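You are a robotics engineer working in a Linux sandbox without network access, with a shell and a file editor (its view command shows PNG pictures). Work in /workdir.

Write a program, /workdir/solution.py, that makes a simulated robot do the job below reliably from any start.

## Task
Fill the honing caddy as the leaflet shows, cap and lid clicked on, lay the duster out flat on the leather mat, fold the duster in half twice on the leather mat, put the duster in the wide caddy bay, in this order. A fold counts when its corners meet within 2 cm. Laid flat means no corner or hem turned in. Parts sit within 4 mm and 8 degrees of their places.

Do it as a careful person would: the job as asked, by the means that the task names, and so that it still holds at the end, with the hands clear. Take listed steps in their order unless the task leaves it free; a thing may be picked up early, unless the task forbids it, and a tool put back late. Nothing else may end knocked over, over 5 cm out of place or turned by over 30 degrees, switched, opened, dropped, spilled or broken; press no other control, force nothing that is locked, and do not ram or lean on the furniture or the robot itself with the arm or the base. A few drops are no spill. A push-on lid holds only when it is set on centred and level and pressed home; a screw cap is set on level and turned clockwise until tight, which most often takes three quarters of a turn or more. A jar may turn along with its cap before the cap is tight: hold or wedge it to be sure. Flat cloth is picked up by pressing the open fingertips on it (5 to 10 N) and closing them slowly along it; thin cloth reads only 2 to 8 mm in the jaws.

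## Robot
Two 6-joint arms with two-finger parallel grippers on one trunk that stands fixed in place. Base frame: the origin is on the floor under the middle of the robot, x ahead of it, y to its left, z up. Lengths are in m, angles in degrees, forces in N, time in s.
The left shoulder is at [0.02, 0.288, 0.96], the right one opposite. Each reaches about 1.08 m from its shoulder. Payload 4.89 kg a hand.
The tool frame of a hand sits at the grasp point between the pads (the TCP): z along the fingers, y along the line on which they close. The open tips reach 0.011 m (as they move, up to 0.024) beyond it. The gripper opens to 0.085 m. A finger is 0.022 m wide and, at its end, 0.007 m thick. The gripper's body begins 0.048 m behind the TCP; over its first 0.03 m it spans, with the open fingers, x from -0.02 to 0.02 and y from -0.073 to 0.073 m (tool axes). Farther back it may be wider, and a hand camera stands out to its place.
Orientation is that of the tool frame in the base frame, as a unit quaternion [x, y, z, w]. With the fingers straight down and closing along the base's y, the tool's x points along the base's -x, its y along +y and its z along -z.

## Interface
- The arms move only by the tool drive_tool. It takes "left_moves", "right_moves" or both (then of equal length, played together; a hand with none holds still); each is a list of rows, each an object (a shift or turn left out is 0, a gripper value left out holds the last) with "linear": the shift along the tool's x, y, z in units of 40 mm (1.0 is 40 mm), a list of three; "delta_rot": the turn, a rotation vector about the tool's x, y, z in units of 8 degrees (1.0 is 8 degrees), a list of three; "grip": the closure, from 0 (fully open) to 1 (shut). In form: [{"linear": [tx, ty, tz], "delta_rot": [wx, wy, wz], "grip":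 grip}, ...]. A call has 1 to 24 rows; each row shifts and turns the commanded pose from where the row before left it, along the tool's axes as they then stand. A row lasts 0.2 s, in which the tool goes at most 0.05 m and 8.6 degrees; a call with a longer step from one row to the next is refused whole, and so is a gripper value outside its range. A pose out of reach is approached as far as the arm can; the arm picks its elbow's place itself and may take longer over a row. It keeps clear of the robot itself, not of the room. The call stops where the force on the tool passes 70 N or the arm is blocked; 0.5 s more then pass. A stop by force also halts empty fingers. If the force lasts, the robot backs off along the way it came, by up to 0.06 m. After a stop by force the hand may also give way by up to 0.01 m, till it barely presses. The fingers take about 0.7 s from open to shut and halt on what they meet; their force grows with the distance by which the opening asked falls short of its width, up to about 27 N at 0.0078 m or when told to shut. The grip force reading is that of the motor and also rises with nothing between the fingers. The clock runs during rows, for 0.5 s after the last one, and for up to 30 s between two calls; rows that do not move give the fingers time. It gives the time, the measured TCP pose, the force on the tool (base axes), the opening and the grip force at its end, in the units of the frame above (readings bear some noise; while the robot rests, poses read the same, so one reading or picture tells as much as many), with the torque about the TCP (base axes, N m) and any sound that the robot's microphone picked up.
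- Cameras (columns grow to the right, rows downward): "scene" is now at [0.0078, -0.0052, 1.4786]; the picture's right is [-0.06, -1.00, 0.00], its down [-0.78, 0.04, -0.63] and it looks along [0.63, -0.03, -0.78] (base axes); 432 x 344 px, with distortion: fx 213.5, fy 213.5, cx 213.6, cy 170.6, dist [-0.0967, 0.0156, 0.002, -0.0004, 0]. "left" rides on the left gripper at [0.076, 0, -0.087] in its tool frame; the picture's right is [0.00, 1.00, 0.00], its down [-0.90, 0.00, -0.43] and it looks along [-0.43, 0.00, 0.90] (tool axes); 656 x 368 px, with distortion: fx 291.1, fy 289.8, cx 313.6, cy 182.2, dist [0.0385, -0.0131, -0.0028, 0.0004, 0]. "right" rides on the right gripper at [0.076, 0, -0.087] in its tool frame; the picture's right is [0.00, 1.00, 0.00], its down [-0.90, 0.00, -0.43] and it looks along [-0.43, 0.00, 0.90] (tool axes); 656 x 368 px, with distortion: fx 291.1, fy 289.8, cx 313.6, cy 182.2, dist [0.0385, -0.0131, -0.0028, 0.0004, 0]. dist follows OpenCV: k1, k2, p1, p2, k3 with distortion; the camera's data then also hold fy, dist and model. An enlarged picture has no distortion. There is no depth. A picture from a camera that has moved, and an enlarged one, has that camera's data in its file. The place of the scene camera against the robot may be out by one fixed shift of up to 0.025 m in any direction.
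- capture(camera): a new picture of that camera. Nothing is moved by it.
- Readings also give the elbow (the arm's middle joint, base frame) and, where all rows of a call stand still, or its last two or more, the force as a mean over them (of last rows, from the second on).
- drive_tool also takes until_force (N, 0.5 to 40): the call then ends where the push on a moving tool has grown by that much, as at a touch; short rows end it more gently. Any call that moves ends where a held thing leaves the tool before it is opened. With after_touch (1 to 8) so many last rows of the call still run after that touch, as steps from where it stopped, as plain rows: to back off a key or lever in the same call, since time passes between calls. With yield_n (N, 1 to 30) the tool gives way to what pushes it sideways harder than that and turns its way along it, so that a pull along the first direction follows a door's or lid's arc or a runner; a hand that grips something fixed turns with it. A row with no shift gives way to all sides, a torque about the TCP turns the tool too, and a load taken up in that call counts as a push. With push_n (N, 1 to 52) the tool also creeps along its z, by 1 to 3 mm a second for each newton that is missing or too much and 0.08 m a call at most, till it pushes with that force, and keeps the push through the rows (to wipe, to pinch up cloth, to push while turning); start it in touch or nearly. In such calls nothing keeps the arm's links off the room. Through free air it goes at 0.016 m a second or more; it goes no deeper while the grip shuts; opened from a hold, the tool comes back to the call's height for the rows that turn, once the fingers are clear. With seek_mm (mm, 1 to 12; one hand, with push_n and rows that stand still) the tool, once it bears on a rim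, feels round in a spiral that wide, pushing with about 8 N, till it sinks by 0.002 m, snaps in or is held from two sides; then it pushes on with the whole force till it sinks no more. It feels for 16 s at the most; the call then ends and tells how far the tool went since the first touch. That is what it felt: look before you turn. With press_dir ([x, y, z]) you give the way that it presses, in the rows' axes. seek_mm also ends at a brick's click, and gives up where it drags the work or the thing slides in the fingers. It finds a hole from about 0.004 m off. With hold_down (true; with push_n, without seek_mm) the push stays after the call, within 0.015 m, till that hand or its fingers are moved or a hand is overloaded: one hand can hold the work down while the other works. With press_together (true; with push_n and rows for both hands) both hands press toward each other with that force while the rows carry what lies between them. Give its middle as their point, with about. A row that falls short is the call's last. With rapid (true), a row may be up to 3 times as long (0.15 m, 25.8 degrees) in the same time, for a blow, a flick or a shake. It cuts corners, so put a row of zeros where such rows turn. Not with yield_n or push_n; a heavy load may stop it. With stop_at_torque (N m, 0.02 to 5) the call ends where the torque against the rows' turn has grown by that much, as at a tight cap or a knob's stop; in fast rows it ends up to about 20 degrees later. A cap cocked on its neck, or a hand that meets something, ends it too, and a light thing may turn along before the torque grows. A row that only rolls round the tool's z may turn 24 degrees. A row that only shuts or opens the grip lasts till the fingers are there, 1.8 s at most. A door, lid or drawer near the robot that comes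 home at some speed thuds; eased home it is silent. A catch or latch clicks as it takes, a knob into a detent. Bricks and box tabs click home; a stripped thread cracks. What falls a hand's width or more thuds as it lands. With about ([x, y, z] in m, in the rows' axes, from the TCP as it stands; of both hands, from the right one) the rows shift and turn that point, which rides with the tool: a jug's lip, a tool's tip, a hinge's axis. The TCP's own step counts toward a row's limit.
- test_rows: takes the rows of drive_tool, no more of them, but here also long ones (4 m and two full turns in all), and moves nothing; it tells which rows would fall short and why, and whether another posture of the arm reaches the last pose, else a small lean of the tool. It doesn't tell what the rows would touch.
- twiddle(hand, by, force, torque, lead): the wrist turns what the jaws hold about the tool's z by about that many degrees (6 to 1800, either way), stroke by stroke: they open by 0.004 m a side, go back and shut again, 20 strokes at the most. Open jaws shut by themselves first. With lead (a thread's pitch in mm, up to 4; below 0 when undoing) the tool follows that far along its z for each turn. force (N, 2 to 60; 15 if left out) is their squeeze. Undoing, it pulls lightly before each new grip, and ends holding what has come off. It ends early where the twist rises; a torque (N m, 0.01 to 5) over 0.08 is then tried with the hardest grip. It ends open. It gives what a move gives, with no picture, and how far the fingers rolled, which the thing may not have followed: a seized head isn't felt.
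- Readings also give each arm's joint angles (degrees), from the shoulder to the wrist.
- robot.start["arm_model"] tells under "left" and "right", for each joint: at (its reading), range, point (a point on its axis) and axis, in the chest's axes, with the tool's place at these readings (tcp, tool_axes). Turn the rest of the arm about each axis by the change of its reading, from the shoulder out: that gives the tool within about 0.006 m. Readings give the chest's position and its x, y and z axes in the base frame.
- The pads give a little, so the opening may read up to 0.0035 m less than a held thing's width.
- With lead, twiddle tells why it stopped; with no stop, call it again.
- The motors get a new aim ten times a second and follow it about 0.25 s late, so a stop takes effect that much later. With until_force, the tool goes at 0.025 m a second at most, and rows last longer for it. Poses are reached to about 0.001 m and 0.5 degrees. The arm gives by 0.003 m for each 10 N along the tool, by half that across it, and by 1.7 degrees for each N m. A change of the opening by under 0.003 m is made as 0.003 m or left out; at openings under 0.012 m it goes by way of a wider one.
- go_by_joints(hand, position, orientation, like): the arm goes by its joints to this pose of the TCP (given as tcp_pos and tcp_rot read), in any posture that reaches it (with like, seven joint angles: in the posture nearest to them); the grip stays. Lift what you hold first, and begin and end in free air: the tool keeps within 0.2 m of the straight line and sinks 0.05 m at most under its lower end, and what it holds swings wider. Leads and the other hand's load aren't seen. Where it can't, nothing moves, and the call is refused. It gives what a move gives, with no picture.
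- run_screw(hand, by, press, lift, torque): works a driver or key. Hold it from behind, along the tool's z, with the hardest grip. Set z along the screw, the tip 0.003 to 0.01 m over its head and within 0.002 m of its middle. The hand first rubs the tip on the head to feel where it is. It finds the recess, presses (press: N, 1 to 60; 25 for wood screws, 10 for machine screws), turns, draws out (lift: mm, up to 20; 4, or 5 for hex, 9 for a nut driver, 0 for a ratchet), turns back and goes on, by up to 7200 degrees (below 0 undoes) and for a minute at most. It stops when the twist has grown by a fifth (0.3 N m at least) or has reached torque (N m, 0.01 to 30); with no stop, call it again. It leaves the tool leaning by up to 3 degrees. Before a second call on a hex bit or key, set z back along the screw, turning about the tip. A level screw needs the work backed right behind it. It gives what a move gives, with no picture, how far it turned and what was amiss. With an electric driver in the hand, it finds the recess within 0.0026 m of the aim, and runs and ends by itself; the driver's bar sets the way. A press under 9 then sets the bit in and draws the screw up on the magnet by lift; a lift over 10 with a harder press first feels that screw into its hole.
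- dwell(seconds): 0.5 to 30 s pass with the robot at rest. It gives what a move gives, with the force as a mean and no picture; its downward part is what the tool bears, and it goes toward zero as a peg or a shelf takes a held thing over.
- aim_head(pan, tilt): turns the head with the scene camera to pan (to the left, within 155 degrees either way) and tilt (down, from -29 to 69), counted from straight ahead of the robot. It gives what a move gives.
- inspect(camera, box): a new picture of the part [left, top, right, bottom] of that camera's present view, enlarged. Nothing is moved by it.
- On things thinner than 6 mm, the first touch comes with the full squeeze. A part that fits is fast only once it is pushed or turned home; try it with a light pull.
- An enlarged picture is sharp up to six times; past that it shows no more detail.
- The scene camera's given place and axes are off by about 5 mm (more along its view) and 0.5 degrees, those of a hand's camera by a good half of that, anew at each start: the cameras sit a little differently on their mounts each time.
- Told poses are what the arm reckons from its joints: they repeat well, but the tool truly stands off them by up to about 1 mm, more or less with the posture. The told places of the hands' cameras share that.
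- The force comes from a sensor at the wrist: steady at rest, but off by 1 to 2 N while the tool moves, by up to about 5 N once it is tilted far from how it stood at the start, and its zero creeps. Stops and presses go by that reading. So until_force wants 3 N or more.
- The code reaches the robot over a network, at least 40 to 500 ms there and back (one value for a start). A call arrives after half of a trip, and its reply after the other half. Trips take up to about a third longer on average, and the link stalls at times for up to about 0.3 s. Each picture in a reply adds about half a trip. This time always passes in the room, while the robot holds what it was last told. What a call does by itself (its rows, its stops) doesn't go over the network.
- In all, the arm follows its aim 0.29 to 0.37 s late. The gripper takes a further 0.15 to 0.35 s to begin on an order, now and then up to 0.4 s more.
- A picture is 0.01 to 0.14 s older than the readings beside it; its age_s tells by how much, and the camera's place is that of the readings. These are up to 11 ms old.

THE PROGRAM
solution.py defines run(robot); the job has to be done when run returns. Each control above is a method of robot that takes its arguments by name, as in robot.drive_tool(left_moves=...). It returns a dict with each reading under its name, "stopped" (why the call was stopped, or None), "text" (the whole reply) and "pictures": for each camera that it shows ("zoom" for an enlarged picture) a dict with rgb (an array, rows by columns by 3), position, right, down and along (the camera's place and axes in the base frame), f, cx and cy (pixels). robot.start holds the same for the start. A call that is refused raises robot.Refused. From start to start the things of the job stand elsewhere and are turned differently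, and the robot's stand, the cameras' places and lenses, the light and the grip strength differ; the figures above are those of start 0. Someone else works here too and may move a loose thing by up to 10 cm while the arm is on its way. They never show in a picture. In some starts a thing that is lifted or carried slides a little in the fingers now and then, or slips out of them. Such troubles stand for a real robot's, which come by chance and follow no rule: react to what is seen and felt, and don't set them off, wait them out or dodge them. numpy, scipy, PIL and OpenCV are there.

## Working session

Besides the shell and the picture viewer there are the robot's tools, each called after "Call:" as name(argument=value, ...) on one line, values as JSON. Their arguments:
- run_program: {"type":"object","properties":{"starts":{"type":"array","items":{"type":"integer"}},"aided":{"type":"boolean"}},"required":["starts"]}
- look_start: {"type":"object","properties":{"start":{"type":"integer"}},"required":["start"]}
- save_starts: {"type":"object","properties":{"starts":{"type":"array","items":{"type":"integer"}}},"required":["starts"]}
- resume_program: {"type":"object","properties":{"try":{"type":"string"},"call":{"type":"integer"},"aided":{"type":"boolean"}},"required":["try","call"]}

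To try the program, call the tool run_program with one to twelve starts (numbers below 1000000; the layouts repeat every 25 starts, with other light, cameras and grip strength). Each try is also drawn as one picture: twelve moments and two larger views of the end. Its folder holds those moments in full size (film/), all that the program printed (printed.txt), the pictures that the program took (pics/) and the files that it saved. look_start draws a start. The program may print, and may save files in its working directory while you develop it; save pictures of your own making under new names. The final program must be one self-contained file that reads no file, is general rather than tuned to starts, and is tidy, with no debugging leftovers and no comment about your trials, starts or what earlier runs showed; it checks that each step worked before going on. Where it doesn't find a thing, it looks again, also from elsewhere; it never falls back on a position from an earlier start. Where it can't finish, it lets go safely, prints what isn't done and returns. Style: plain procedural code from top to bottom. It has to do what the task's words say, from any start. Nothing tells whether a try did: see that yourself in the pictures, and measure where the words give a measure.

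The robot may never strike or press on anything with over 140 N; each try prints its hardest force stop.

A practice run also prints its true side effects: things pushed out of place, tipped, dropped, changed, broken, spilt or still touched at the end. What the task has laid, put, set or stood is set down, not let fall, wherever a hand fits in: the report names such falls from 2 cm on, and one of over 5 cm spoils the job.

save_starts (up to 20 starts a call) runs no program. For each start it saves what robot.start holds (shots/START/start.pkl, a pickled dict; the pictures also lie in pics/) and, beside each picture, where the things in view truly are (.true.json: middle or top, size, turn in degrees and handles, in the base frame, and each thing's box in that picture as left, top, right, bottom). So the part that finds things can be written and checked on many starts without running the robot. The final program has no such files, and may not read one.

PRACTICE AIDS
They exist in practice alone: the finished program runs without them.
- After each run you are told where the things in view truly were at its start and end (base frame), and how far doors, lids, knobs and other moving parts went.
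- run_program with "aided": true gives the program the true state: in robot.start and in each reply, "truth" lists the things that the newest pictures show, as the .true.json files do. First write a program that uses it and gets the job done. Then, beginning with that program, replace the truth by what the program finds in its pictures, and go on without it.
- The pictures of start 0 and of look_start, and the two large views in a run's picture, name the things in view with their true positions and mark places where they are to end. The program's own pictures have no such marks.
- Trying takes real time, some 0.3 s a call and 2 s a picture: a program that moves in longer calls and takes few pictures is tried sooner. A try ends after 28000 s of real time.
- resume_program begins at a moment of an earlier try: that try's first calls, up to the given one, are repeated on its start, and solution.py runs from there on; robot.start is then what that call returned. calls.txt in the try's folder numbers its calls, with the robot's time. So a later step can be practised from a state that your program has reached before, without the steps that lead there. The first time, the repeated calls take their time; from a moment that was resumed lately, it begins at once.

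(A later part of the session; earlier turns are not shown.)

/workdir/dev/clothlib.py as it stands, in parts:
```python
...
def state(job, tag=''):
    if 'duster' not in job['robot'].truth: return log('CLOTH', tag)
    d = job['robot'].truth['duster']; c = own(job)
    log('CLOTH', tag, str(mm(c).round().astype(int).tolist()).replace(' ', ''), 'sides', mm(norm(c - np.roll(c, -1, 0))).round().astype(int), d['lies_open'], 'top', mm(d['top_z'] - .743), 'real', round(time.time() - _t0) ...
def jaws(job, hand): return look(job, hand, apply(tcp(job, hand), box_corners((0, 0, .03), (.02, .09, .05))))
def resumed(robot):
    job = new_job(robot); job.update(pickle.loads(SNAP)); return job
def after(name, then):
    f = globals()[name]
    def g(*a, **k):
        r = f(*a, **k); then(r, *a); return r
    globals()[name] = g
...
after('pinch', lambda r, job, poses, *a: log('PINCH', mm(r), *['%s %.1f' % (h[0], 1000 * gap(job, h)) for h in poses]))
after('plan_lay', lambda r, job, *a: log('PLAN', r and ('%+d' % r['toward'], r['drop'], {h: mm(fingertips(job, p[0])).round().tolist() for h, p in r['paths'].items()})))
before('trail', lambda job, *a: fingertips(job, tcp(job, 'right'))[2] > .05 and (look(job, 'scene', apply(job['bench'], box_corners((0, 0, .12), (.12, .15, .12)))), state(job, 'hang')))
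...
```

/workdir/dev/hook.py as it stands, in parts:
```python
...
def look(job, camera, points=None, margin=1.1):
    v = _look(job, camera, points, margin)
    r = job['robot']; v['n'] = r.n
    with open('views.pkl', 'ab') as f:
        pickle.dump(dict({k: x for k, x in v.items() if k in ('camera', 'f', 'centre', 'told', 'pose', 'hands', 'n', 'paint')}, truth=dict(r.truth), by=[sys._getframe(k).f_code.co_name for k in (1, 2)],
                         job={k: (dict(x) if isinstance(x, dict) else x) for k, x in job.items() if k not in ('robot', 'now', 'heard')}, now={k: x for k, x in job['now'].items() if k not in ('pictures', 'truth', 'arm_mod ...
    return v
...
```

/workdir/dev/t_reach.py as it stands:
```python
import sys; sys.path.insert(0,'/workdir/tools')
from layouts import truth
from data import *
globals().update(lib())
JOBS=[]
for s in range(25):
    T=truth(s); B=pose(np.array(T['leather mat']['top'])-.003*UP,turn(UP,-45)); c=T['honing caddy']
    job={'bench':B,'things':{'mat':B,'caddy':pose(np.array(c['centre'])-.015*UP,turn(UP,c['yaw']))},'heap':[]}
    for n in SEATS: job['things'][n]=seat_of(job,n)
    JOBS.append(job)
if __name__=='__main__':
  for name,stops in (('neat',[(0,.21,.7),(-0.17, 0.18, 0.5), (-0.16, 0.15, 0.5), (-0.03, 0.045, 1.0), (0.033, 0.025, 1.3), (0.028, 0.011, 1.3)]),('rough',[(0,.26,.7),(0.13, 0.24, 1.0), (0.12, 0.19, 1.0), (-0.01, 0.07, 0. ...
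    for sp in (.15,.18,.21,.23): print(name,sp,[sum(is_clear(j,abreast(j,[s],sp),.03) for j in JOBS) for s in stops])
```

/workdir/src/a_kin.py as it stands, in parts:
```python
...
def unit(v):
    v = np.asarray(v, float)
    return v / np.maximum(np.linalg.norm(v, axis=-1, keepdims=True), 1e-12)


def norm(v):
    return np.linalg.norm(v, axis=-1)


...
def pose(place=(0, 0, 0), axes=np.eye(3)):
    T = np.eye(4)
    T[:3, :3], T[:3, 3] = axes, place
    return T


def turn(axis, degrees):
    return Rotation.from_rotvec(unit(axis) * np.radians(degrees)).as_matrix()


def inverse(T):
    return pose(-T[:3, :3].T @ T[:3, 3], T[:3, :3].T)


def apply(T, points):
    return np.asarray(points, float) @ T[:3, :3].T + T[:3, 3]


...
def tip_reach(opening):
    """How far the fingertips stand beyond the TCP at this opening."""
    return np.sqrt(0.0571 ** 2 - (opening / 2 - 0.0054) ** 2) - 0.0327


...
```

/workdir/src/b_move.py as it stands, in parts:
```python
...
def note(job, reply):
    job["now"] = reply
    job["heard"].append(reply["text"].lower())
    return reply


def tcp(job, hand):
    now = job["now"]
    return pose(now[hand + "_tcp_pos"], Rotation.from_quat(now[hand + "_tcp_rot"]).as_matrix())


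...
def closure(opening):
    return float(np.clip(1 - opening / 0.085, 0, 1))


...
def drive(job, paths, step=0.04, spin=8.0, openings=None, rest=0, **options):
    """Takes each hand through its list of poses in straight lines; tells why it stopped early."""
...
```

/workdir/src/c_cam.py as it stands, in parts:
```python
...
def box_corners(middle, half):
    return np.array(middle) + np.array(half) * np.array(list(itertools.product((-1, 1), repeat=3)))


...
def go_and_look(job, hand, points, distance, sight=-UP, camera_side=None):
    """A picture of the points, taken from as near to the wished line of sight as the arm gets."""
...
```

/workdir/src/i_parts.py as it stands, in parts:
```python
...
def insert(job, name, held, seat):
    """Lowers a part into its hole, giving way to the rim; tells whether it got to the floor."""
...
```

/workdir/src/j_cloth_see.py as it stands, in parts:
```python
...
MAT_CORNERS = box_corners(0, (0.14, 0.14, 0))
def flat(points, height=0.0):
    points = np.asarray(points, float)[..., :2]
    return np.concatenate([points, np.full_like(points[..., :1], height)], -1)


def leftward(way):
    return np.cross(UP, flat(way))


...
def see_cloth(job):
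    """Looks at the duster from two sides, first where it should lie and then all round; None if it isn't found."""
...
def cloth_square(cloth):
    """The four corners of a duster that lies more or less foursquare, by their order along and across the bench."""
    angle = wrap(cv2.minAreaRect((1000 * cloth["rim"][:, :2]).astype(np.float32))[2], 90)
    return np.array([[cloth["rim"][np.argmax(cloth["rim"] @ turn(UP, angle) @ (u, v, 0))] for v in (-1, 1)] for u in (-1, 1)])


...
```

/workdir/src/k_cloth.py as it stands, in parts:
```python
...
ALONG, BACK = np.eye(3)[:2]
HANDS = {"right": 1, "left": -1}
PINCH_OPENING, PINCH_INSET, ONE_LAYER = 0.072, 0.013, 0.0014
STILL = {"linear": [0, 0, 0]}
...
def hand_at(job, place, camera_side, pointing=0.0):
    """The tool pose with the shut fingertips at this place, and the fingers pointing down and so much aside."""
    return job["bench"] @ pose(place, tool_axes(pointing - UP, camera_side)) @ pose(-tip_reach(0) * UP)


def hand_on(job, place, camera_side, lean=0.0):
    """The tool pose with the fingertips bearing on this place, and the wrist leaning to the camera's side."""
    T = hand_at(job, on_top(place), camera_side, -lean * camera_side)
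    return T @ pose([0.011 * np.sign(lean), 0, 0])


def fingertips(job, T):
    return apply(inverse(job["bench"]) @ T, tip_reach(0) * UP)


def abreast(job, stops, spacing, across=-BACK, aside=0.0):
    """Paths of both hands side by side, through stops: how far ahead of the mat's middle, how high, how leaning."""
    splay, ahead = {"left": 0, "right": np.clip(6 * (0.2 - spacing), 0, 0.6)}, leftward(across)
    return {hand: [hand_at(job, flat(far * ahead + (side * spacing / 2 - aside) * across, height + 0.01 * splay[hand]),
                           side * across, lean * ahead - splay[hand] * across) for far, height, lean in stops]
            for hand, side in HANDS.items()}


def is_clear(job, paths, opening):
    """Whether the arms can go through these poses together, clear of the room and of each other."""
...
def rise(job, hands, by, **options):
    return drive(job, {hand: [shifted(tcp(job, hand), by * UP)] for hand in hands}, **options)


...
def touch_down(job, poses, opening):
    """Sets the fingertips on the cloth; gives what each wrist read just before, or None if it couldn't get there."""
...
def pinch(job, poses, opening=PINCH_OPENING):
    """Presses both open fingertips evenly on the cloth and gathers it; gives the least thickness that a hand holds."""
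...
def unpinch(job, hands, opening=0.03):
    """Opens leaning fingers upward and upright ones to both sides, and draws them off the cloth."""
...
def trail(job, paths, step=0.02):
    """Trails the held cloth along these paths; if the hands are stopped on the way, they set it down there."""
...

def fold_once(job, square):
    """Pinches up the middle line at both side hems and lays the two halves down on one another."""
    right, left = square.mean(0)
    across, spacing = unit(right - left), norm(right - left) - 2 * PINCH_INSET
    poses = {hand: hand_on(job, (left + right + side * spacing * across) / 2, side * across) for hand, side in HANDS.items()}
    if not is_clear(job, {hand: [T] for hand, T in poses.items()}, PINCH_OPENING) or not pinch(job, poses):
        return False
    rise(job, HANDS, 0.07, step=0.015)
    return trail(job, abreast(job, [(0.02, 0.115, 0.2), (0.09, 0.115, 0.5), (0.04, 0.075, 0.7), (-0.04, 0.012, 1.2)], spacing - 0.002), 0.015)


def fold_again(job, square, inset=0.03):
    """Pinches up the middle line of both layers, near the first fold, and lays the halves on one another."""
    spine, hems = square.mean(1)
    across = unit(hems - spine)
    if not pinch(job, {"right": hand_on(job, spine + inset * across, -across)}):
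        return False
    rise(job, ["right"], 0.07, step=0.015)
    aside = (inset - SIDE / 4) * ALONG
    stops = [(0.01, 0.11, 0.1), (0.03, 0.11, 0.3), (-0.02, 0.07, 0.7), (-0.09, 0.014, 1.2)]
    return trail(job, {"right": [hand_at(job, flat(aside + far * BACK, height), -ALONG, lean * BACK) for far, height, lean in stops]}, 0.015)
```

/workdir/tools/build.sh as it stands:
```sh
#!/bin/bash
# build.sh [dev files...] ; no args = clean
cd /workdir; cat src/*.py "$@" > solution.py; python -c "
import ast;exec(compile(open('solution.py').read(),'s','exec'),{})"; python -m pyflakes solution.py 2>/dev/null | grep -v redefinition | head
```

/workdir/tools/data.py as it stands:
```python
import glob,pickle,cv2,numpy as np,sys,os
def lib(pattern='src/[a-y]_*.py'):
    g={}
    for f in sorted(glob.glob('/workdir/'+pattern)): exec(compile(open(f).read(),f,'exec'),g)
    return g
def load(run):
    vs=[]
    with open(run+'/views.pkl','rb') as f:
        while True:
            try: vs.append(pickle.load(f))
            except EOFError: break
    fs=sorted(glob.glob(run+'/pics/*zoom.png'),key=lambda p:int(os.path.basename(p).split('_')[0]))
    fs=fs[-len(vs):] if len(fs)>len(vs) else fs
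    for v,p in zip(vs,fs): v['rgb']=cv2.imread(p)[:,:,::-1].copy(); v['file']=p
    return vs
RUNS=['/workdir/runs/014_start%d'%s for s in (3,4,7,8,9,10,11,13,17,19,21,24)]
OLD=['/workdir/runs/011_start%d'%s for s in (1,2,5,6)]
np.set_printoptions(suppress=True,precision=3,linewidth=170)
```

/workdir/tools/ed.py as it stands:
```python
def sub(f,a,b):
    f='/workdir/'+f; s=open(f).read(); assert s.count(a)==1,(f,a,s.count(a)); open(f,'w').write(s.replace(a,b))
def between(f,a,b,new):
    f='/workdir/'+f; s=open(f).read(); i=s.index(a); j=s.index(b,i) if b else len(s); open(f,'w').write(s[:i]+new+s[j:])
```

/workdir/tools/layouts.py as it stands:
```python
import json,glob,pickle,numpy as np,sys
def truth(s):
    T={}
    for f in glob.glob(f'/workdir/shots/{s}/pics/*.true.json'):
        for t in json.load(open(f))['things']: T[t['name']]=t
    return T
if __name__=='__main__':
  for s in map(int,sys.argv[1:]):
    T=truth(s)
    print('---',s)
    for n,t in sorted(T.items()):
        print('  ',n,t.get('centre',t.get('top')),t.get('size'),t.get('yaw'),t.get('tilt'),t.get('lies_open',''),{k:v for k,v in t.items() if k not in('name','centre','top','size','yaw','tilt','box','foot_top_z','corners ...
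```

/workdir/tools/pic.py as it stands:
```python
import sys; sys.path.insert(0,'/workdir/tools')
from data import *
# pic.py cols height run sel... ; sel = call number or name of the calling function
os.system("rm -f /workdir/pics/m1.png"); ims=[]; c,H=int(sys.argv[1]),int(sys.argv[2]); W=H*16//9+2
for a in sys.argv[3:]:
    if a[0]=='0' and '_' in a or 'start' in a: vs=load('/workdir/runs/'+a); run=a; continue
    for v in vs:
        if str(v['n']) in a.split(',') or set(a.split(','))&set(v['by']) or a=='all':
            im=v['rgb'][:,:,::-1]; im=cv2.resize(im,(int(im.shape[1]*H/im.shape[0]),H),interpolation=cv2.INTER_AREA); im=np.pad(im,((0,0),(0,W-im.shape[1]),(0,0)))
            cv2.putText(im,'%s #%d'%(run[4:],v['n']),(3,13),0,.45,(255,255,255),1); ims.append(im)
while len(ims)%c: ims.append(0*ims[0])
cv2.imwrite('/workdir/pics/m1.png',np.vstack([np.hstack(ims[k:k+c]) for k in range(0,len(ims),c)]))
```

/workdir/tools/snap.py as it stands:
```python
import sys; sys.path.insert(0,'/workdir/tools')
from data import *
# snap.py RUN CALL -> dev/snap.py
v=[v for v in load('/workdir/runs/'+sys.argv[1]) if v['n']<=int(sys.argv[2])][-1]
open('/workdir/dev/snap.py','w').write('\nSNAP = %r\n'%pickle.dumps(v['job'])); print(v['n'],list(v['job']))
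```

```bash
cd /workdir; cat > dev/x1.py <<'EOF'
def edge_pinch(job, hand, edge, out, deep=.04, gapout=.012):
    opening = deep + gapout
    T = hand_on(job, edge + (gapout - opening / 2) * out, -leftward(out))
    side = np.sign(out @ job['bench'][:3, :3].T @ T[:3, 1])
    T = T @ pose([0, 0, 0], turn([1, 0, 0], 2.5 * side))
    touch_down(job, {hand: T}, opening)
    ws = np.linspace(opening, .014, 9)
    rows = [STILL] * 3 + [{'linear': [0, -side * (a - b) / 2 / .04, (tip_reach(a) - tip_reach(b)) / .04], 'grip': closure(b)} for a, b in zip(ws, ws[1:])]
    note(job, job['robot'].drive_tool(**{hand + '_moves': rows[:8]}, push_n=6)); jaws(job, hand); state(job, 'half')
    note(job, job['robot'].drive_tool(**{hand + '_moves': rows[8:]}, push_n=6)); jaws(job, hand); state(job, 'most')
    note(job, job['robot'].drive_tool(**{hand + '_moves': [{'grip': 1}, STILL, STILL]}, push_n=5))
    rise(job, [hand], .008, step=.004, rest=1)
def experiment(robot):
    job = resumed(robot); job['cloth near'] = MAT_CORNERS
    def tell(tag):
        jaws(job, 'right'); look(job, 'scene', apply(job['bench'], box_corners((0, 0, .05), (.1, .13, .05)))); state(job, tag)
    square = cloth_square(see_cloth(job))
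    spine, hems = square.mean(1)
    across = -leftward(unit((square[:, 1] - square[:, 0]).sum(0)))
    edge_pinch(job, 'right', hems, across, .05); tell('pinched')
    rise(job, ['right'], 0.05, step=0.015, rest=1); tell('lifted')
EOF
tools/build.sh dev/hook.py dev/clothlib.py dev/snap.py dev/x1.py
```

```text
(no output)
```

Call:
resume_program(try="030_start0", call=189, aided=true)

```text
start 0: the program ran to its end; ended at 399 s after 22 calls; force stops 0; side effects: duster is still touched; picture: runs/034_start0/film.png
truly, at the start (base frame, m): honing caddy middle [0.845, -0.231, 0.755], turned -42.0 degrees; coarse bench stone middle [0.736, -0.326, 0.761], turned -47.0 degrees; coarse slip stone middle [0.796, -0.433, 0.746], turned 0.0 degrees; medium bench stone middle [0.613, -0.2, 0.761], turned -38.0 degrees; medium slip stone middle [0.698, -0.377, 0.746], turned -135.0 degrees; fine bench stone middle [0.939, -0.603, 0.761], turned -161.0 degrees; fine slip stone middle [0.623, -0.312, 0.746], turned -135.0 degrees; brass wire brush middle [0.87, -0.542, 0.746], turned -129.0 degrees; honing oil bottle middle [1.028, -0.412, 0.79], turned 98.0 degrees; polishing paste pot middle [1.102, -0.459, 0.764], turned 71.0 degrees; nozzle cap middle [0.577, -0.114, 0.754], turned -62.0 degrees; paste pot lid middle [0.487, -0.163, 0.746], turned 53.0 degrees; duster middle [0.421, -0.048, 0.754], its own corners [[0.529, -0.089, 0.749], [0.482, -0.117, 0.744], [0.306, -0.001, 0.741], [0.477, 0.046, 0.741]], 41% lying open; leather mat top [0.651, 0.092, 0.743], turned -45.0 degrees; wide caddy bay top [0.79, -0.182, 0.748], turned -42.0 degrees
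truly, at the end (base frame, m): honing caddy middle [0.845, -0.231, 0.755], turned -42.0 degrees; medium bench stone middle [0.613, -0.2, 0.761], turned -38.0 degrees; nozzle cap middle [0.577, -0.114, 0.754], turned -62.0 degrees; paste pot lid middle [0.487, -0.163, 0.746], turned 53.0 degrees; duster middle [0.649, 0.103, 0.771], its own corners [[0.669, 0.02, 0.75], [0.636, 0.002, 0.744], [0.727, 0.118, 0.745], [0.739, 0.122, 0.753]], 35% lying open; leather mat top [0.651, 0.092, 0.743], turned -45.0 degrees; wide caddy bay top [0.79, -0.182, 0.748], turned -42.0 degrees; honing caddy leaflet middle [1.039, -0.093, 0.873], turned -45.0 degrees
calls 18 real 74 cpu 1
```

```bash
cd /workdir; grep -E 'CLOTH|push_n' runs/034_start0/log.txt | cut -c1-260;  python tools/pic.py 3 260 034_start0 tell,edge_pinch
```

```text
#4 CLOTH area 0.53 [125 119 235 244] [[66,-97,4],[40,-112,4],[24,129,4],[24,138,14]] sides [ 30 242  14 239] 0.51 top 16.0 real 8
#8 . 387.6 {'push_n': 6} r8 [672.1  93.  766.6] F[ 3.2 -2.6  5.5] g31.5 
#9 CLOTH half [[65,-92,4],[41,-112,4],[24,128,4],[24,134,15]] sides [ 31 240  13 230] 0.48 top 16.0 real 24
#10 . 389.1 {'push_n': 6} r3 [664.   99.2 767.7] F[ 1.1 -2.7  7.3] g12.4 
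#11 CLOTH most [[64,-85,4],[42,-106,4],[26,123,4],[24,129,15]] sides [ 31 230  12 218] 0.45 top 23.0 real 32
#12 . 395.4 {'push_n': 5} r3 [663.8  99.2 767.8] F[ 0.1 -2.8  5.6] g4.0 
#15 CLOTH pinched [[64,-78,4],[42,-104,4],[26,120,4],[25,125,17]] sides [ 34 225  14 207] 0.44 top 34.0 real 66
#18 CLOTH lifted [[63,-36,10],[52,-72,4],[35,74,5],[40,86,13]] sides [ 38 147  15 124] 0.35 top 84.0 real 74
```

View /workdir/pics/m1.png

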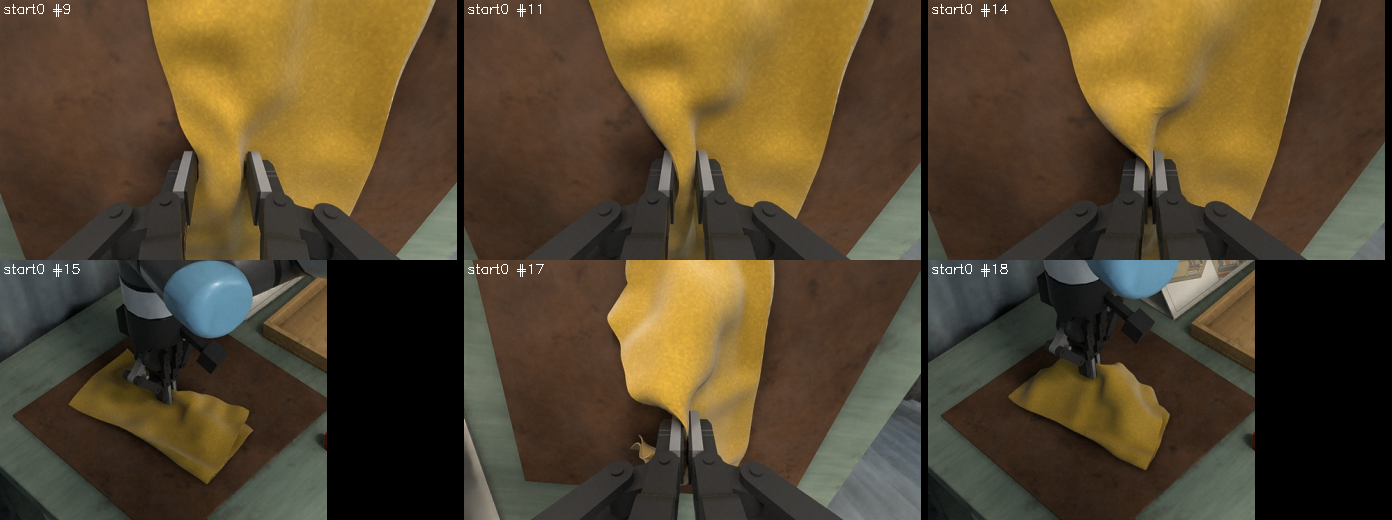

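```bash
cd /workdir; cat > dev/x1.py <<'EOF'
def edge_pinch(job, hand, edge, out, deep=.04, gapout=.012):
    opening = deep + gapout
    T = hand_on(job, edge + (gapout - opening / 2) * out, leftward(out))
    side = np.sign(out @ job['bench'][:3, :3].T @ T[:3, 1])
    T = T @ pose([0, 0, 0], turn([1, 0, 0], 2.5 * side))
    touch_down(job, {hand: T}, opening)
    ws = np.linspace(opening, .014, 9)
    rows = [STILL] * 3 + [{'linear': [0, -side * (a - b) / 2 / .04, (tip_reach(a) - tip_reach(b)) / .04], 'grip': closure(b)} for a, b in zip(ws, ws[1:])]
    note(job, job['robot'].drive_tool(**{hand + '_moves': rows + [{'grip': 1, 'linear': [0, -side * .1, 0]}, STILL, STILL]}, push_n=6))
    rise(job, [hand], .008, step=.004, rest=1)
def experiment(robot):
    job = resumed(robot); job['cloth near'] = MAT_CORNERS
    def tell(tag):
        jaws(job, 'right'); jaws(job, 'left'); look(job, 'scene', apply(job['bench'], box_corners((0, 0, .05), (.1, .13, .05)))); state(job, tag)
    square = cloth_square(see_cloth(job))
    spine, hems = square.mean(1)
    across = -leftward(unit((square[:, 1] - square[:, 0]).sum(0))); ahead = leftward(across)
    edge_pinch(job, 'right', hems, across, .045)
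    H = fingertips(job, tcp(job, 'right'))
    drive(job, {'right': [hand_at(job, flat(H, .015), ahead, -.7 * across)]}, rest=1)
    pinch(job, {'left': hand_on(job, spine + .004 * across, -across, .4)}); tell('pinched')
    O = fingertips(job, tcp(job, 'left'))
    def both(stops): return {'right': [hand_at(job, flat(H + f * ahead, h + .015), ahead, l * ahead - .7 * across) for f, h, l in stops], 'left': [hand_at(job, flat(O + f * ahead, h), -across, l * ahead + .4 * across) for f, h, l in stops]}
    drive(job, both([(0, .06, 0)]), step=.015, rest=1); tell('half')
    drive(job, both([(0, .115, 0)]), step=.015, rest=1); tell('up')
    drive(job, both([(.04, .115, .3), (0, .07, .6), (-.06, .014, 1.)]), step=.015, rest=1); tell('down')
    unpinch(job, HANDS); see_cloth(job)
EOF
tools/build.sh dev/hook.py dev/clothlib.py dev/snap.py dev/x1.py
```

```text
(no output)
```

Call:
resume_program(try="030_start0", call=189, aided=true)

```text
start 0: the program ran to its end; ended at 433 s after 45 calls; force stops 0; side effects: none; picture: runs/035_start0/film.png
truly, at the start (base frame, m): honing caddy middle [0.845, -0.231, 0.755], turned -42.0 degrees; coarse bench stone middle [0.736, -0.326, 0.761], turned -47.0 degrees; coarse slip stone middle [0.796, -0.433, 0.746], turned 0.0 degrees; medium bench stone middle [0.613, -0.2, 0.761], turned -38.0 degrees; medium slip stone middle [0.698, -0.377, 0.746], turned -135.0 degrees; fine bench stone middle [0.939, -0.603, 0.761], turned -161.0 degrees; fine slip stone middle [0.623, -0.312, 0.746], turned -135.0 degrees; brass wire brush middle [0.87, -0.542, 0.746], turned -129.0 degrees; honing oil bottle middle [1.028, -0.412, 0.79], turned 98.0 degrees; polishing paste pot middle [1.102, -0.459,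 0.764], turned 71.0 degrees; nozzle cap middle [0.577, -0.114, 0.754], turned -62.0 degrees; paste pot lid middle [0.487, -0.163, 0.746], turned 53.0 degrees; duster middle [0.421, -0.048, 0.754], its own corners [[0.529, -0.089, 0.749], [0.482, -0.117, 0.744], [0.306, -0.001, 0.741], [0.477, 0.046, 0.741]], 41% lying open; leather mat top [0.651, 0.092, 0.743], turned -45.0 degrees; wide caddy bay top [0.79, -0.182, 0.748], turned -42.0 degrees
truly, at the end (base frame, m): honing caddy middle [0.845, -0.231, 0.755], turned -42.0 degrees; medium bench stone middle [0.613, -0.2, 0.761], turned -38.0 degrees; honing oil bottle middle [1.028, -0.412, 0.79], turned 98.0 degrees; nozzle cap middle [0.577, -0.114, 0.754], turned -62.0 degrees; paste pot lid middle [0.487, -0.163, 0.746], turned 53.0 degrees; duster middle [0.624, 0.077, 0.757], its own corners [[0.645, -0.014, 0.744], [0.666, 0.061, 0.749], [0.713, 0.086, 0.756], [0.713, 0.11, 0.757]], 28% lying open; leather mat top [0.651, 0.092, 0.743], turned -45.0 degrees; wide caddy bay top [0.79, -0.182, 0.748], turned -42.0 degrees
calls 41 real 207 cpu 1
```

```bash
cd /workdir; grep -E 'CLOTH|push_n|!!' runs/035_start0/log.txt | grep -v touch$ | cut -c1-260;  python tools/pic.py 3 220 035_start0 tell,see_cloth
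```

```text
#4 CLOTH area 0.53 [125 119 235 244] [[66,-97,4],[40,-112,4],[24,129,4],[24,138,14]] sides [ 30 242  14 239] 0.51 top 16.0 real 11
#8 . 391.1 {'push_n': 6} r14 [664.8  98.4 767.8] F[ 2.6 -1.7  4.8] g2.7 
#14 . 401.6 {'push_n': 8} l4 [585.9 149.2 761.1] F[-0.1  0.8  5.3] g72.9 
#15 . 403.1 {'push_n': 8} l4 [586.  149.1 760.9] F[-2.8  3.4  7.3] g73.5 
#16 . 406.5 {'push_n': 8} l12 [584.6 150.3 769.2] F[ 0.5 -1.2  0.7] g27.3 !! stopped in row 6 (left hand): the held thing left the tool
#17 . 410.0 {'push_n': 8} l6 [585.1 150.6 769.5] F[-4.1  1.5  7.4] g1.7 
#21 CLOTH pinched [[68,-38,4],[47,-89,4],[24,115,4],[22,118,16]] sides [ 55 205  13 163] 0.41 top 31.0 real 129
#25 CLOTH half [[66,-10,35],[30,-23,8],[38,74,7],[38,88,14]] sides [ 46  98  15 104] 0.3 top 88.0 real 142
#29 CLOTH up [[70,-10,93],[38,-17,64],[59,49,70],[59,62,68]] sides [44 70 13 77] 0.2 top 143.0 real 157
#33 CLOTH down [[66,-78,4],[30,-10,9],[52,34,12],[38,51,18]] sides [ 76  49  23 132] 0.25 top 50.0 real 187
#34 CLOTH down [[66,-78,4],[30,-10,9],[52,34,12],[38,51,18]] sides [ 76  49  23 132] 0.25 top 50.0 real 189
#41 CLOTH area 0.26 [122  90 116 162] [[70,-77,4],[32,-9,9],[48,42,16],[31,59,17]] sides [ 78  54  24 142] 0.28 top 40.0 real 207
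```

View /workdir/pics/m1.png

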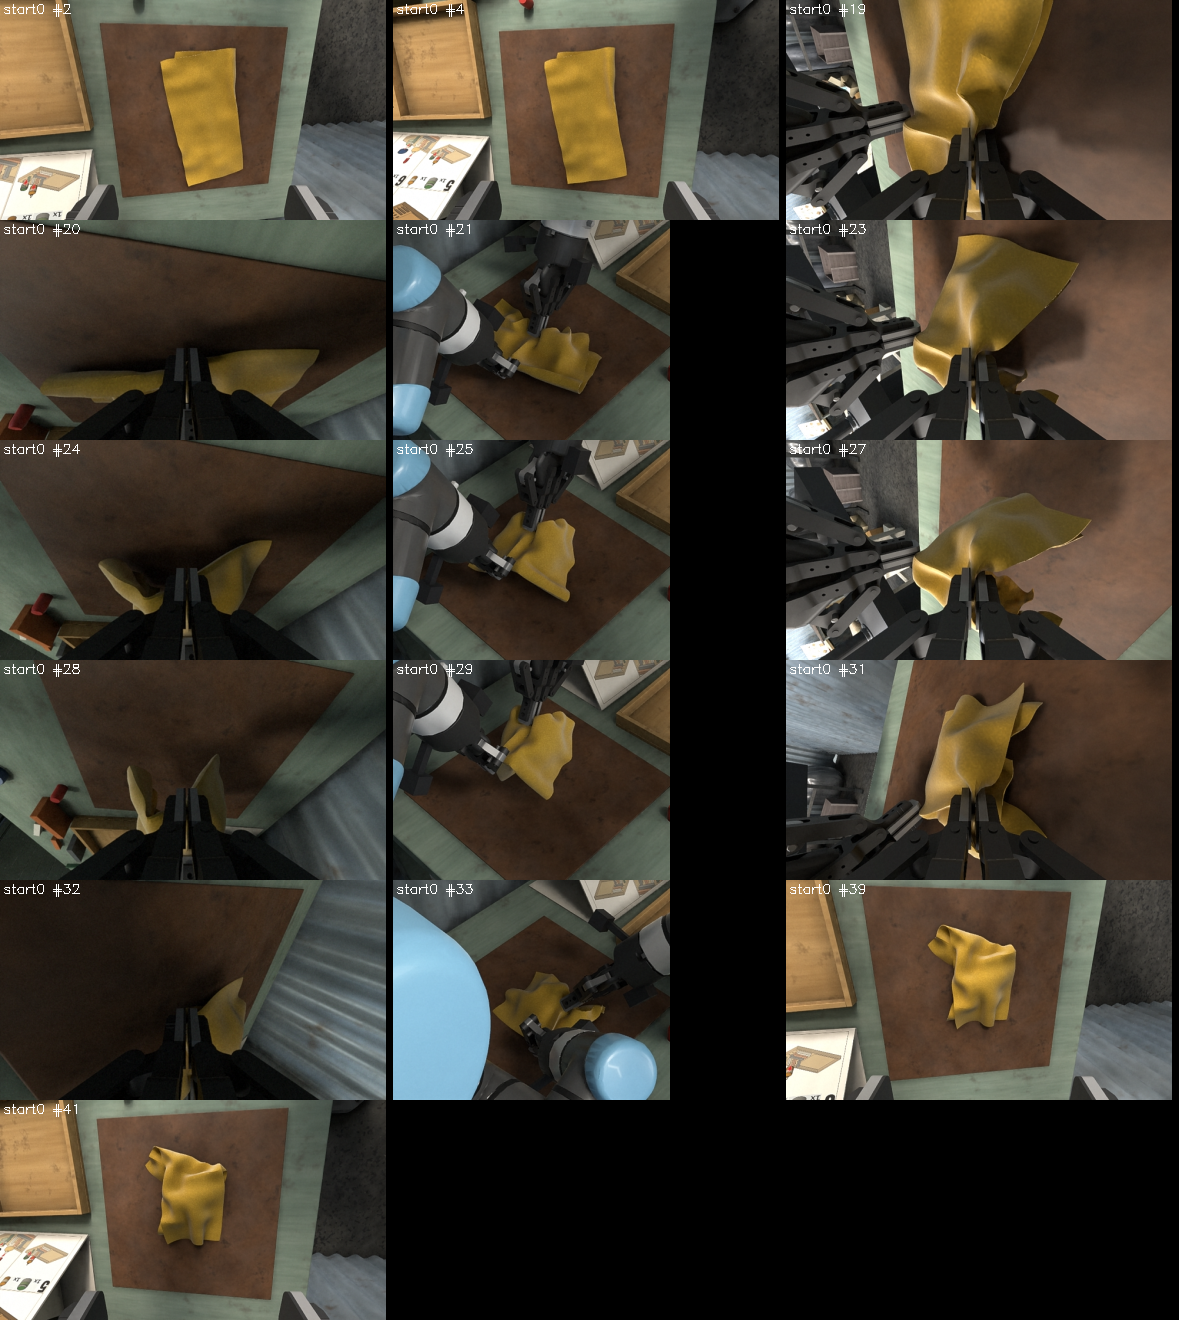

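```bash
cd /workdir; cat > /tmp/e1.py <<'EOF'
import sys; sys.path.insert(0,'/workdir/tools')
from ed import *
F='src/k_cloth.py'
between(F,'def fold_once(','def fold_again(','''def fold_once(job, square):
    """Pinches up the middle line at both side hems and lays the two halves down on one another."""
    right, left = square.mean(0) + 0.005 * ALONG
    across, spacing = unit(right - left), norm(right - left) - 2 * PINCH_INSET
    poses = {hand: hand_on(job, (left + right + side * spacing * across) / 2, side * across) for hand, side in HANDS.items()}
    if not is_clear(job, {hand: [T] for hand, T in poses.items()}, PINCH_OPENING) or not pinch(job, poses):
        return False
    rise(job, HANDS, 0.07, step=0.015)
    if not trail(job, abreast(job, [(0.02, 0.115, 0.2), (0.09, 0.115, 0.5), (0.04, 0.075, 0.7), (-0.04, 0.012, 1.2)], spacing - 0.002), 0.015):
        return False
    unpinch(job, HANDS)
    return True


''')
sub('dev/clothlib.py',"after('plan_lay'","after('pinch', lambda r, job, poses, *a: (jaws(job, 'right'), state(job, 'pinched')))\nafter('plan_lay'")
EOF
python /tmp/e1.py; cat > dev/x1.py <<'EOF'
def experiment(robot):
    job = resumed(robot); job['cloth near'] = MAT_CORNERS
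    fold_once(job, cloth_square(see_cloth(job)))
    square = cloth_square(see_cloth(job))
    hems = square[1].mean(0)
    for d in ((-.8, 0, -1), (0, 0, -1)):
        go_and_look(job, 'right', apply(job['bench'], box_corners(hems, (.03, .125, 0))), .2, job['bench'][:3, :3] @ d)
EOF
tools/build.sh dev/hook.py dev/clothlib.py dev/snap.py dev/x1.py; grep -n "def go_and_look" -A22 src/*.py | cut -c1-200
```

```text
src/c_cam.py:63:def go_and_look(job, hand, points, distance, sight=-UP, camera_side=None):
src/c_cam.py-64-    """A picture of the points, taken from as near to the wished line of sight as the arm gets."""
src/c_cam.py-65-    target, solids = np.mean(points, axis=0), obstacles(job)
src/c_cam.py-66-    outward = unit((target - ARM_BASE * [1, 1 if hand == "right" else -1, 1]) * [1, 1, 0])
src/c_cam.py-67-    camera_side = -job["bench"][:3, 1] if camera_side is None else camera_side
src/c_cam.py-68-    for lean, swing in itertools.product((0, 0.12, 0.25, 0.4, 0.6, 0.8, 1.1, 1.5), (0, 30, -30, 60)):
src/c_cam.py-69-        T = viewing_pose(points, unit(sight) + lean * turn(UP, swing) @ outward, distance, camera_side)
src/c_cam.py-70-        joints = solve_arm(hand, T, spare=10)
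src/c_cam.py-71-        if joints is not None and distance_to(solids, arm_balls(hand, joints, 0.085)) > 0.02:
src/c_cam.py-72-            if travel(job, hand, T, opening=0.085, rest=2):
src/c_cam.py-73-                return look(job, hand, points)
src/c_cam.py-74-    return None
```

Call:
resume_program(try="030_start0", call=173, aided=true)

```text
start 0: the program ran to its end; ended at 389 s after 32 calls; force stops 0; side effects: none; picture: runs/036_start0/film.png
truly, at the start (base frame, m): honing caddy middle [0.845, -0.231, 0.755], turned -42.0 degrees; coarse bench stone middle [0.736, -0.326, 0.761], turned -47.0 degrees; coarse slip stone middle [0.796, -0.433, 0.746], turned 0.0 degrees; medium bench stone middle [0.613, -0.2, 0.761], turned -38.0 degrees; medium slip stone middle [0.698, -0.377, 0.746], turned -135.0 degrees; fine bench stone middle [0.939, -0.603, 0.761], turned -161.0 degrees; fine slip stone middle [0.623, -0.312, 0.746], turned -135.0 degrees; brass wire brush middle [0.87, -0.542, 0.746], turned -129.0 degrees; honing oil bottle middle [1.028, -0.412, 0.79], turned 98.0 degrees; polishing paste pot middle [1.102, -0.459, 0.764], turned 71.0 degrees; nozzle cap middle [0.577, -0.114, 0.754], turned -62.0 degrees; paste pot lid middle [0.487, -0.163, 0.746], turned 53.0 degrees; duster middle [0.421, -0.048, 0.754], its own corners [[0.529, -0.089, 0.749], [0.482, -0.117, 0.744], [0.306, -0.001, 0.741], [0.477, 0.046, 0.741]], 41% lying open; leather mat top [0.651, 0.092, 0.743], turned -45.0 degrees; wide caddy bay top [0.79, -0.182, 0.748], turned -42.0 degrees
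truly, at the end (base frame, m): honing caddy middle [0.845, -0.231, 0.755], turned -42.0 degrees; medium bench stone middle [0.613, -0.2, 0.761], turned -38.0 degrees; fine bench stone middle [0.939, -0.603, 0.761], turned -161.0 degrees; brass wire brush middle [0.87, -0.542, 0.746], turned -129.0 degrees; honing oil bottle middle [1.028, -0.412, 0.79], turned 98.0 degrees; polishing paste pot middle [1.102, -0.459, 0.764], turned 71.0 degrees; nozzle cap middle [0.577, -0.114, 0.754], turned -62.0 degrees; paste pot lid middle [0.487, -0.163, 0.746], turned 53.0 degrees; duster middle [0.65, 0.085, 0.747], its own corners [[0.589, -0.03, 0.744], [0.61, -0.021, 0.744], [0.773, 0.138, 0.744], [0.768, 0.131, 0.756]], 50% lying open; leather mat top [0.651, 0.092, 0.743], turned -45.0 degrees; wide caddy bay top [0.79, -0.182, 0.748], turned -42.0 degrees; honing caddy leaflet middle [1.039, -0.093, 0.873], turned -45.0 degrees
calls 28 real 214 cpu 1
```

```bash
cd /workdir; grep -E 'CLOTH|push_n|!!' runs/036_start0/log.txt | grep -v touch$ | cut -c1-260;  python tools/pic.py 3 260 036_start0 all
```

```text
#4 CLOTH area 1.03 [243 230 232 238] [[127,-118,4],[-106,-127,13],[-121,106,6],[109,113,13]] sides [233 233 230 232] 0.95 top 13.0 real 93
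#10  . 355.1 {'push_n': 8} l4 [721.3 160.8 759.6] F[-0.7 -0.5  7.7] g73.3 r4 [579.5   6.9 759. ] F[-1.5 -1.2  8.2] g73.3 
#11  . 364.0 {'push_n': 8} l12 [720.9 160.7 768.5] F[-1.2  0.2  7.5] g6.3 r12 [580.    7.6 767.8] F[ 0.5 -0.3  7.6] g2.3 
#13  CLOTH pinched [[96,-128,4],[-71,-125,13],[-89,108,4],[86,116,12]] sides [167 234 176 244] 0.75 top 28.0 real 149
#15  CLOTH hang [[50,-131,4],[-48,-118,11],[-52,115,4],[55,112,8]] sides [ 99 234 108 243] 0.47 top 93.0 real 157
#17  CLOTH down [[42,-128,5],[50,-106,4],[53,121,4],[52,113,17]] sides [ 23 228  16 241] 0.49 top 24.0 real 190
#24 CLOTH area 0.51 [118 113 231 227] [[42,-128,4],[50,-106,4],[53,121,4],[55,113,16]] sides [ 23 228  15 241] 0.5 top 23.0 real 209
```

View /workdir/pics/m1.png

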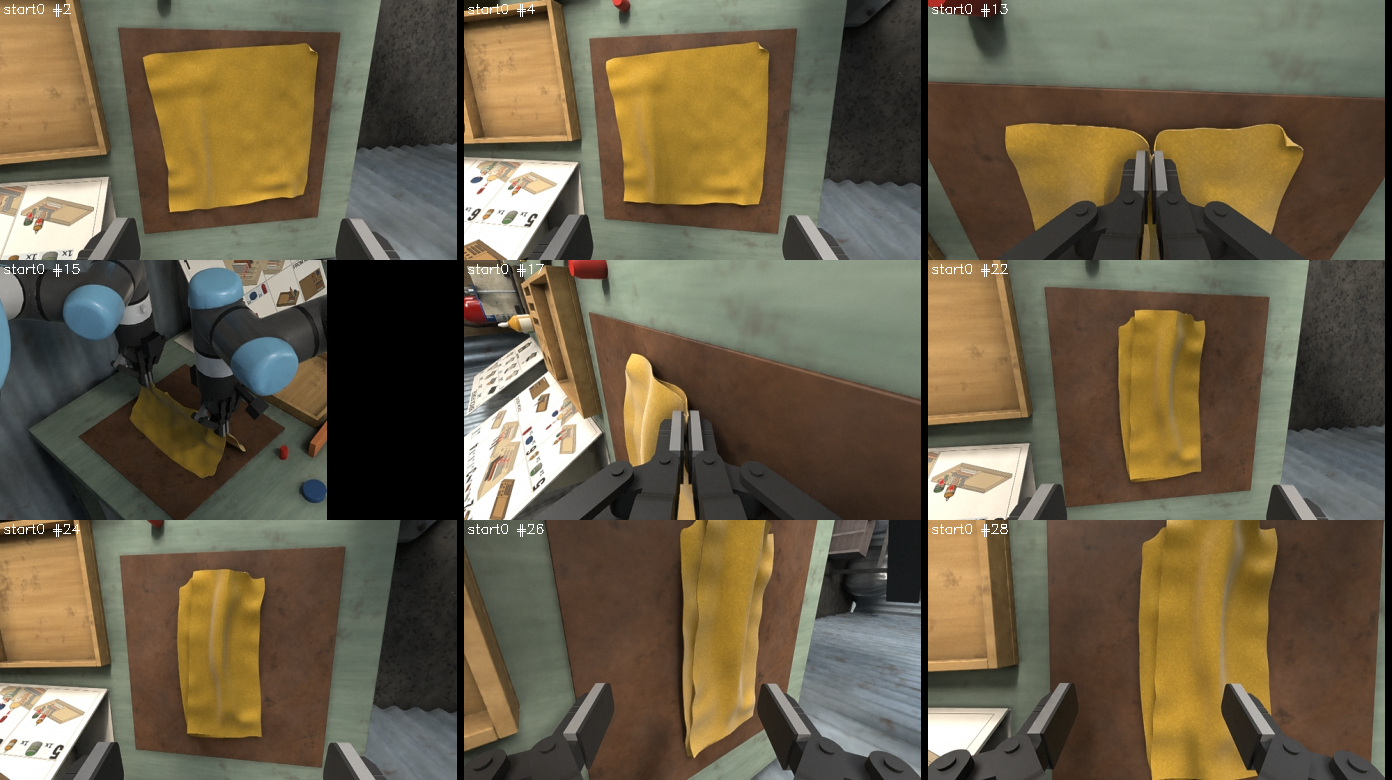

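```bash
cd /workdir; grep -n "def tool_axes" -A6 src/*.py; cat > /tmp/t.py <<'EOF'
import sys; sys.path.insert(0,'/workdir/dev')
from t_reach import *
j=JOBS[0]; T=inverse(j['bench'])@hand_on(j,np.zeros(3),ALONG,.4)
print(apply(T,[[.011,0,tip_reach(0)],[-.011,0,tip_reach(0)],[0,0,-.2]]))
EOF
python /tmp/t.py; tail -2 runs/036_start0/calls.txt
```

```text
src/a_kin.py:68:def tool_axes(z, x):
src/a_kin.py-69-    """Tool axes with the fingers along z and the camera on the side nearest to x."""
src/a_kin.py-70-    z = unit(z)
src/a_kin.py-71-    y = unit(np.cross(z, x))
src/a_kin.py-72-    return np.column_stack([np.cross(y, z), y, z])
src/a_kin.py-73-
src/a_kin.py-74-
[[ 0.02  -0.    -0.005]
 [-0.    -0.     0.003]
 [ 0.093 -0.     0.207]]
204 388.4 s drive_tool
205 388.6 s inspect
```

```bash
cd /workdir; cat > /tmp/e1.py <<'EOF'
import sys; sys.path.insert(0,'/workdir/tools')
from ed import *
F='src/k_cloth.py'
sub(F,'pose([0.011 * np.sign(lean), 0, 0])','pose([-0.011 * np.sign(lean), 0, 0])')
EOF
python /tmp/e1.py; cat > dev/x1.py <<'EOF'
def experiment(robot):
    job = resumed(robot); job['cloth near'] = MAT_CORNERS
    def tell(tag):
        jaws(job, 'right'); jaws(job, 'left'); look(job, 'scene', apply(job['bench'], box_corners((0, 0, .05), (.1, .13, .05)))); state(job, tag)
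    cloth = see_cloth(job); square = cloth_square(cloth)
    across = -leftward(unit((square[:, 1] - square[:, 0]).sum(0))); ahead = leftward(across)
    rim = cloth['rim']; mid = (np.max(rim @ ahead) + np.min(rim @ ahead)) / 2
    at = rim[abs(abs(rim @ ahead - mid) - .039) < .004] @ across
    H = mid * ahead + (at[at > at.mean()].mean() - .005) * across; O = mid * ahead + (at[at < at.mean()].mean() + .006) * across
    pinch(job, {'right': hand_on(job, H, across, .3), 'left': hand_on(job, O, -across, .3)}); tell('pinched')
    H, O = [fingertips(job, tcp(job, h)) for h in HANDS]
    def both(stops): return {'right': [hand_at(job, flat(H + f * ahead, h), across, l * ahead - .3 * np.hypot(1, l) * across) for f, h, l in stops], 'left': [hand_at(job, flat(O + f * ahead, h), -across, l * ahead + .3 * np.hypot(1, l) * across) for f, h, l in stops]}
    drive(job, both([(0, .06, 0)]), step=.015, rest=1); tell('half')
    drive(job, both([(0, .115, 0)]), step=.015, rest=1); tell('up')
    drive(job, both([(.08, .115, .3), (.03, .07, .6), (-.04, .015, 1.1)]), step=.015, rest=1); tell('down')
    unpinch(job, HANDS); see_cloth(job)
EOF
tools/build.sh dev/hook.py dev/clothlib.py dev/snap.py dev/x1.py
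```

```text
(no output)
```

Call:
resume_program(try="036_start0", call=205, aided=true)

```text
start 0: the program ran to its end; ended at 440 s after 44 calls; force stops 0; side effects: none; picture: runs/037_start0/film.png
truly, at the start (base frame, m): honing caddy middle [0.845, -0.231, 0.755], turned -42.0 degrees; coarse bench stone middle [0.736, -0.326, 0.761], turned -47.0 degrees; coarse slip stone middle [0.796, -0.433, 0.746], turned 0.0 degrees; medium bench stone middle [0.613, -0.2, 0.761], turned -38.0 degrees; medium slip stone middle [0.698, -0.377, 0.746], turned -135.0 degrees; fine bench stone middle [0.939, -0.603, 0.761], turned -161.0 degrees; fine slip stone middle [0.623, -0.312, 0.746], turned -135.0 degrees; brass wire brush middle [0.87, -0.542, 0.746], turned -129.0 degrees; honing oil bottle middle [1.028, -0.412, 0.79], turned 98.0 degrees; polishing paste pot middle [1.102, -0.459, 0.764], turned 71.0 degrees; nozzle cap middle [0.577, -0.114, 0.754], turned -62.0 degrees; paste pot lid middle [0.487, -0.163, 0.746], turned 53.0 degrees; duster middle [0.421, -0.048, 0.754], its own corners [[0.529, -0.089, 0.749], [0.482, -0.117, 0.744], [0.306, -0.001, 0.741], [0.477, 0.046, 0.741]], 41% lying open; leather mat top [0.651, 0.092, 0.743], turned -45.0 degrees; wide caddy bay top [0.79, -0.182, 0.748], turned -42.0 degrees
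truly, at the end (base frame, m): honing caddy middle [0.845, -0.231, 0.755], turned -42.0 degrees; medium bench stone middle [0.613, -0.2, 0.761], turned -38.0 degrees; honing oil bottle middle [1.028, -0.412, 0.79], turned 98.0 degrees; nozzle cap middle [0.577, -0.114, 0.754], turned -62.0 degrees; paste pot lid middle [0.487, -0.163, 0.746], turned 53.0 degrees; duster middle [0.645, 0.085, 0.755], its own corners [[0.678, 0.076, 0.744], [0.719, 0.1, 0.747], [0.729, 0.102, 0.747], [0.719, 0.093, 0.751]], 24% lying open; leather mat top [0.651, 0.092, 0.743], turned -45.0 degrees; wide caddy bay top [0.79, -0.182, 0.748], turned -42.0 degrees
calls 40 real 305 cpu 1
```

```bash
cd /workdir; grep -E 'CLOTH|push_n|!!' runs/037_start0/log.txt | grep -v touch$ | cut -c1-260;  python tools/pic.py 3 220 037_start0 tell,see_cloth
```

```text
#4 CLOTH area 0.51 [118 115 230 227] [[42,-128,4],[50,-106,4],[53,121,4],[55,113,16]] sides [ 23 228  15 241] 0.5 top 23.0 real 143
#10 . 406.0 {'push_n': 8} l4 [617.5 115.8 761.3] F[-0.4  1.7  6.2] g73.9 r4 [687.4  49.5 760.5] F[ 0.  -0.7  8.1] g73.3 
#11 . 407.6 {'push_n': 8} l4 [617.4 115.7 761.2] F[-0.8  1.8  8.1] g73.9 r4 [687.4  49.5 760.5] F[ 0.3 -0.6  8.4] g73.3 
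#12 . 409.1 {'push_n': 8} l4 [617.4 115.7 761.2] F[-1.1  1.8  8.2] g73.9 r4 [687.5  49.8 760.5] F[ 0.3 -0.1  7.6] g73.3 
#13 . 410.7 {'push_n': 8} l4 [617.4 115.7 761.2] F[-0.9  1.7  8.3] g73.9 r4 [687.4  49.7 760.5] F[ 0.3 -0.4  7.9] g73.3 
#14 . 412.2 {'push_n': 8} l4 [617.4 115.7 761.2] F[-0.9  1.8  7.9] g73.9 r4 [687.5  49.7 760.5] F[ 0.1 -0.5  7.9] g73.3 
#15 . 417.1 {'push_n': 8} l12 [615.7 116.7 770.7] F[ 4.5 -2.9  3.3] g2.3 r12 [689.3  49.  769.4] F[0.3 2.2 9.6] g2.7 
#17 CLOTH pinched [[49,-102,4],[65,-88,4],[58,81,4],[52,65,8]] sides [ 22 168  18 167] 0.37 top 35.0 real 224
#20 CLOTH pinched [[49,-102,4],[65,-88,4],[58,81,4],[52,65,8]] sides [ 22 168  18 167] 0.37 top 35.0 real 228
#24 CLOTH half [[44,-80,6],[57,-75,4],[52,75,4],[48,58,7]] sides [ 14 151  18 139] 0.31 top 84.0 real 240
#28 CLOTH up [[27,-32,25],[40,0,14],[50,7,11],[45,17,28]] sides [36 12 21 53] 0.11 top 139.0 real 253
#32 CLOTH down [[30,10,5],[43,55,6],[48,62,7],[42,48,11]] sides [47  8 16 40] 0.24 top 30.0 real 284
#33 CLOTH down [[30,10,5],[43,55,6],[48,62,7],[42,48,11]] sides [47  8 16 40] 0.24 top 30.0 real 286
#40 CLOTH area 0.23 [103 115  98 111] [[30,10,4],[42,56,7],[48,65,7],[47,51,11]] sides [48 10 14 45] 0.24 top 35.0 real 305
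```

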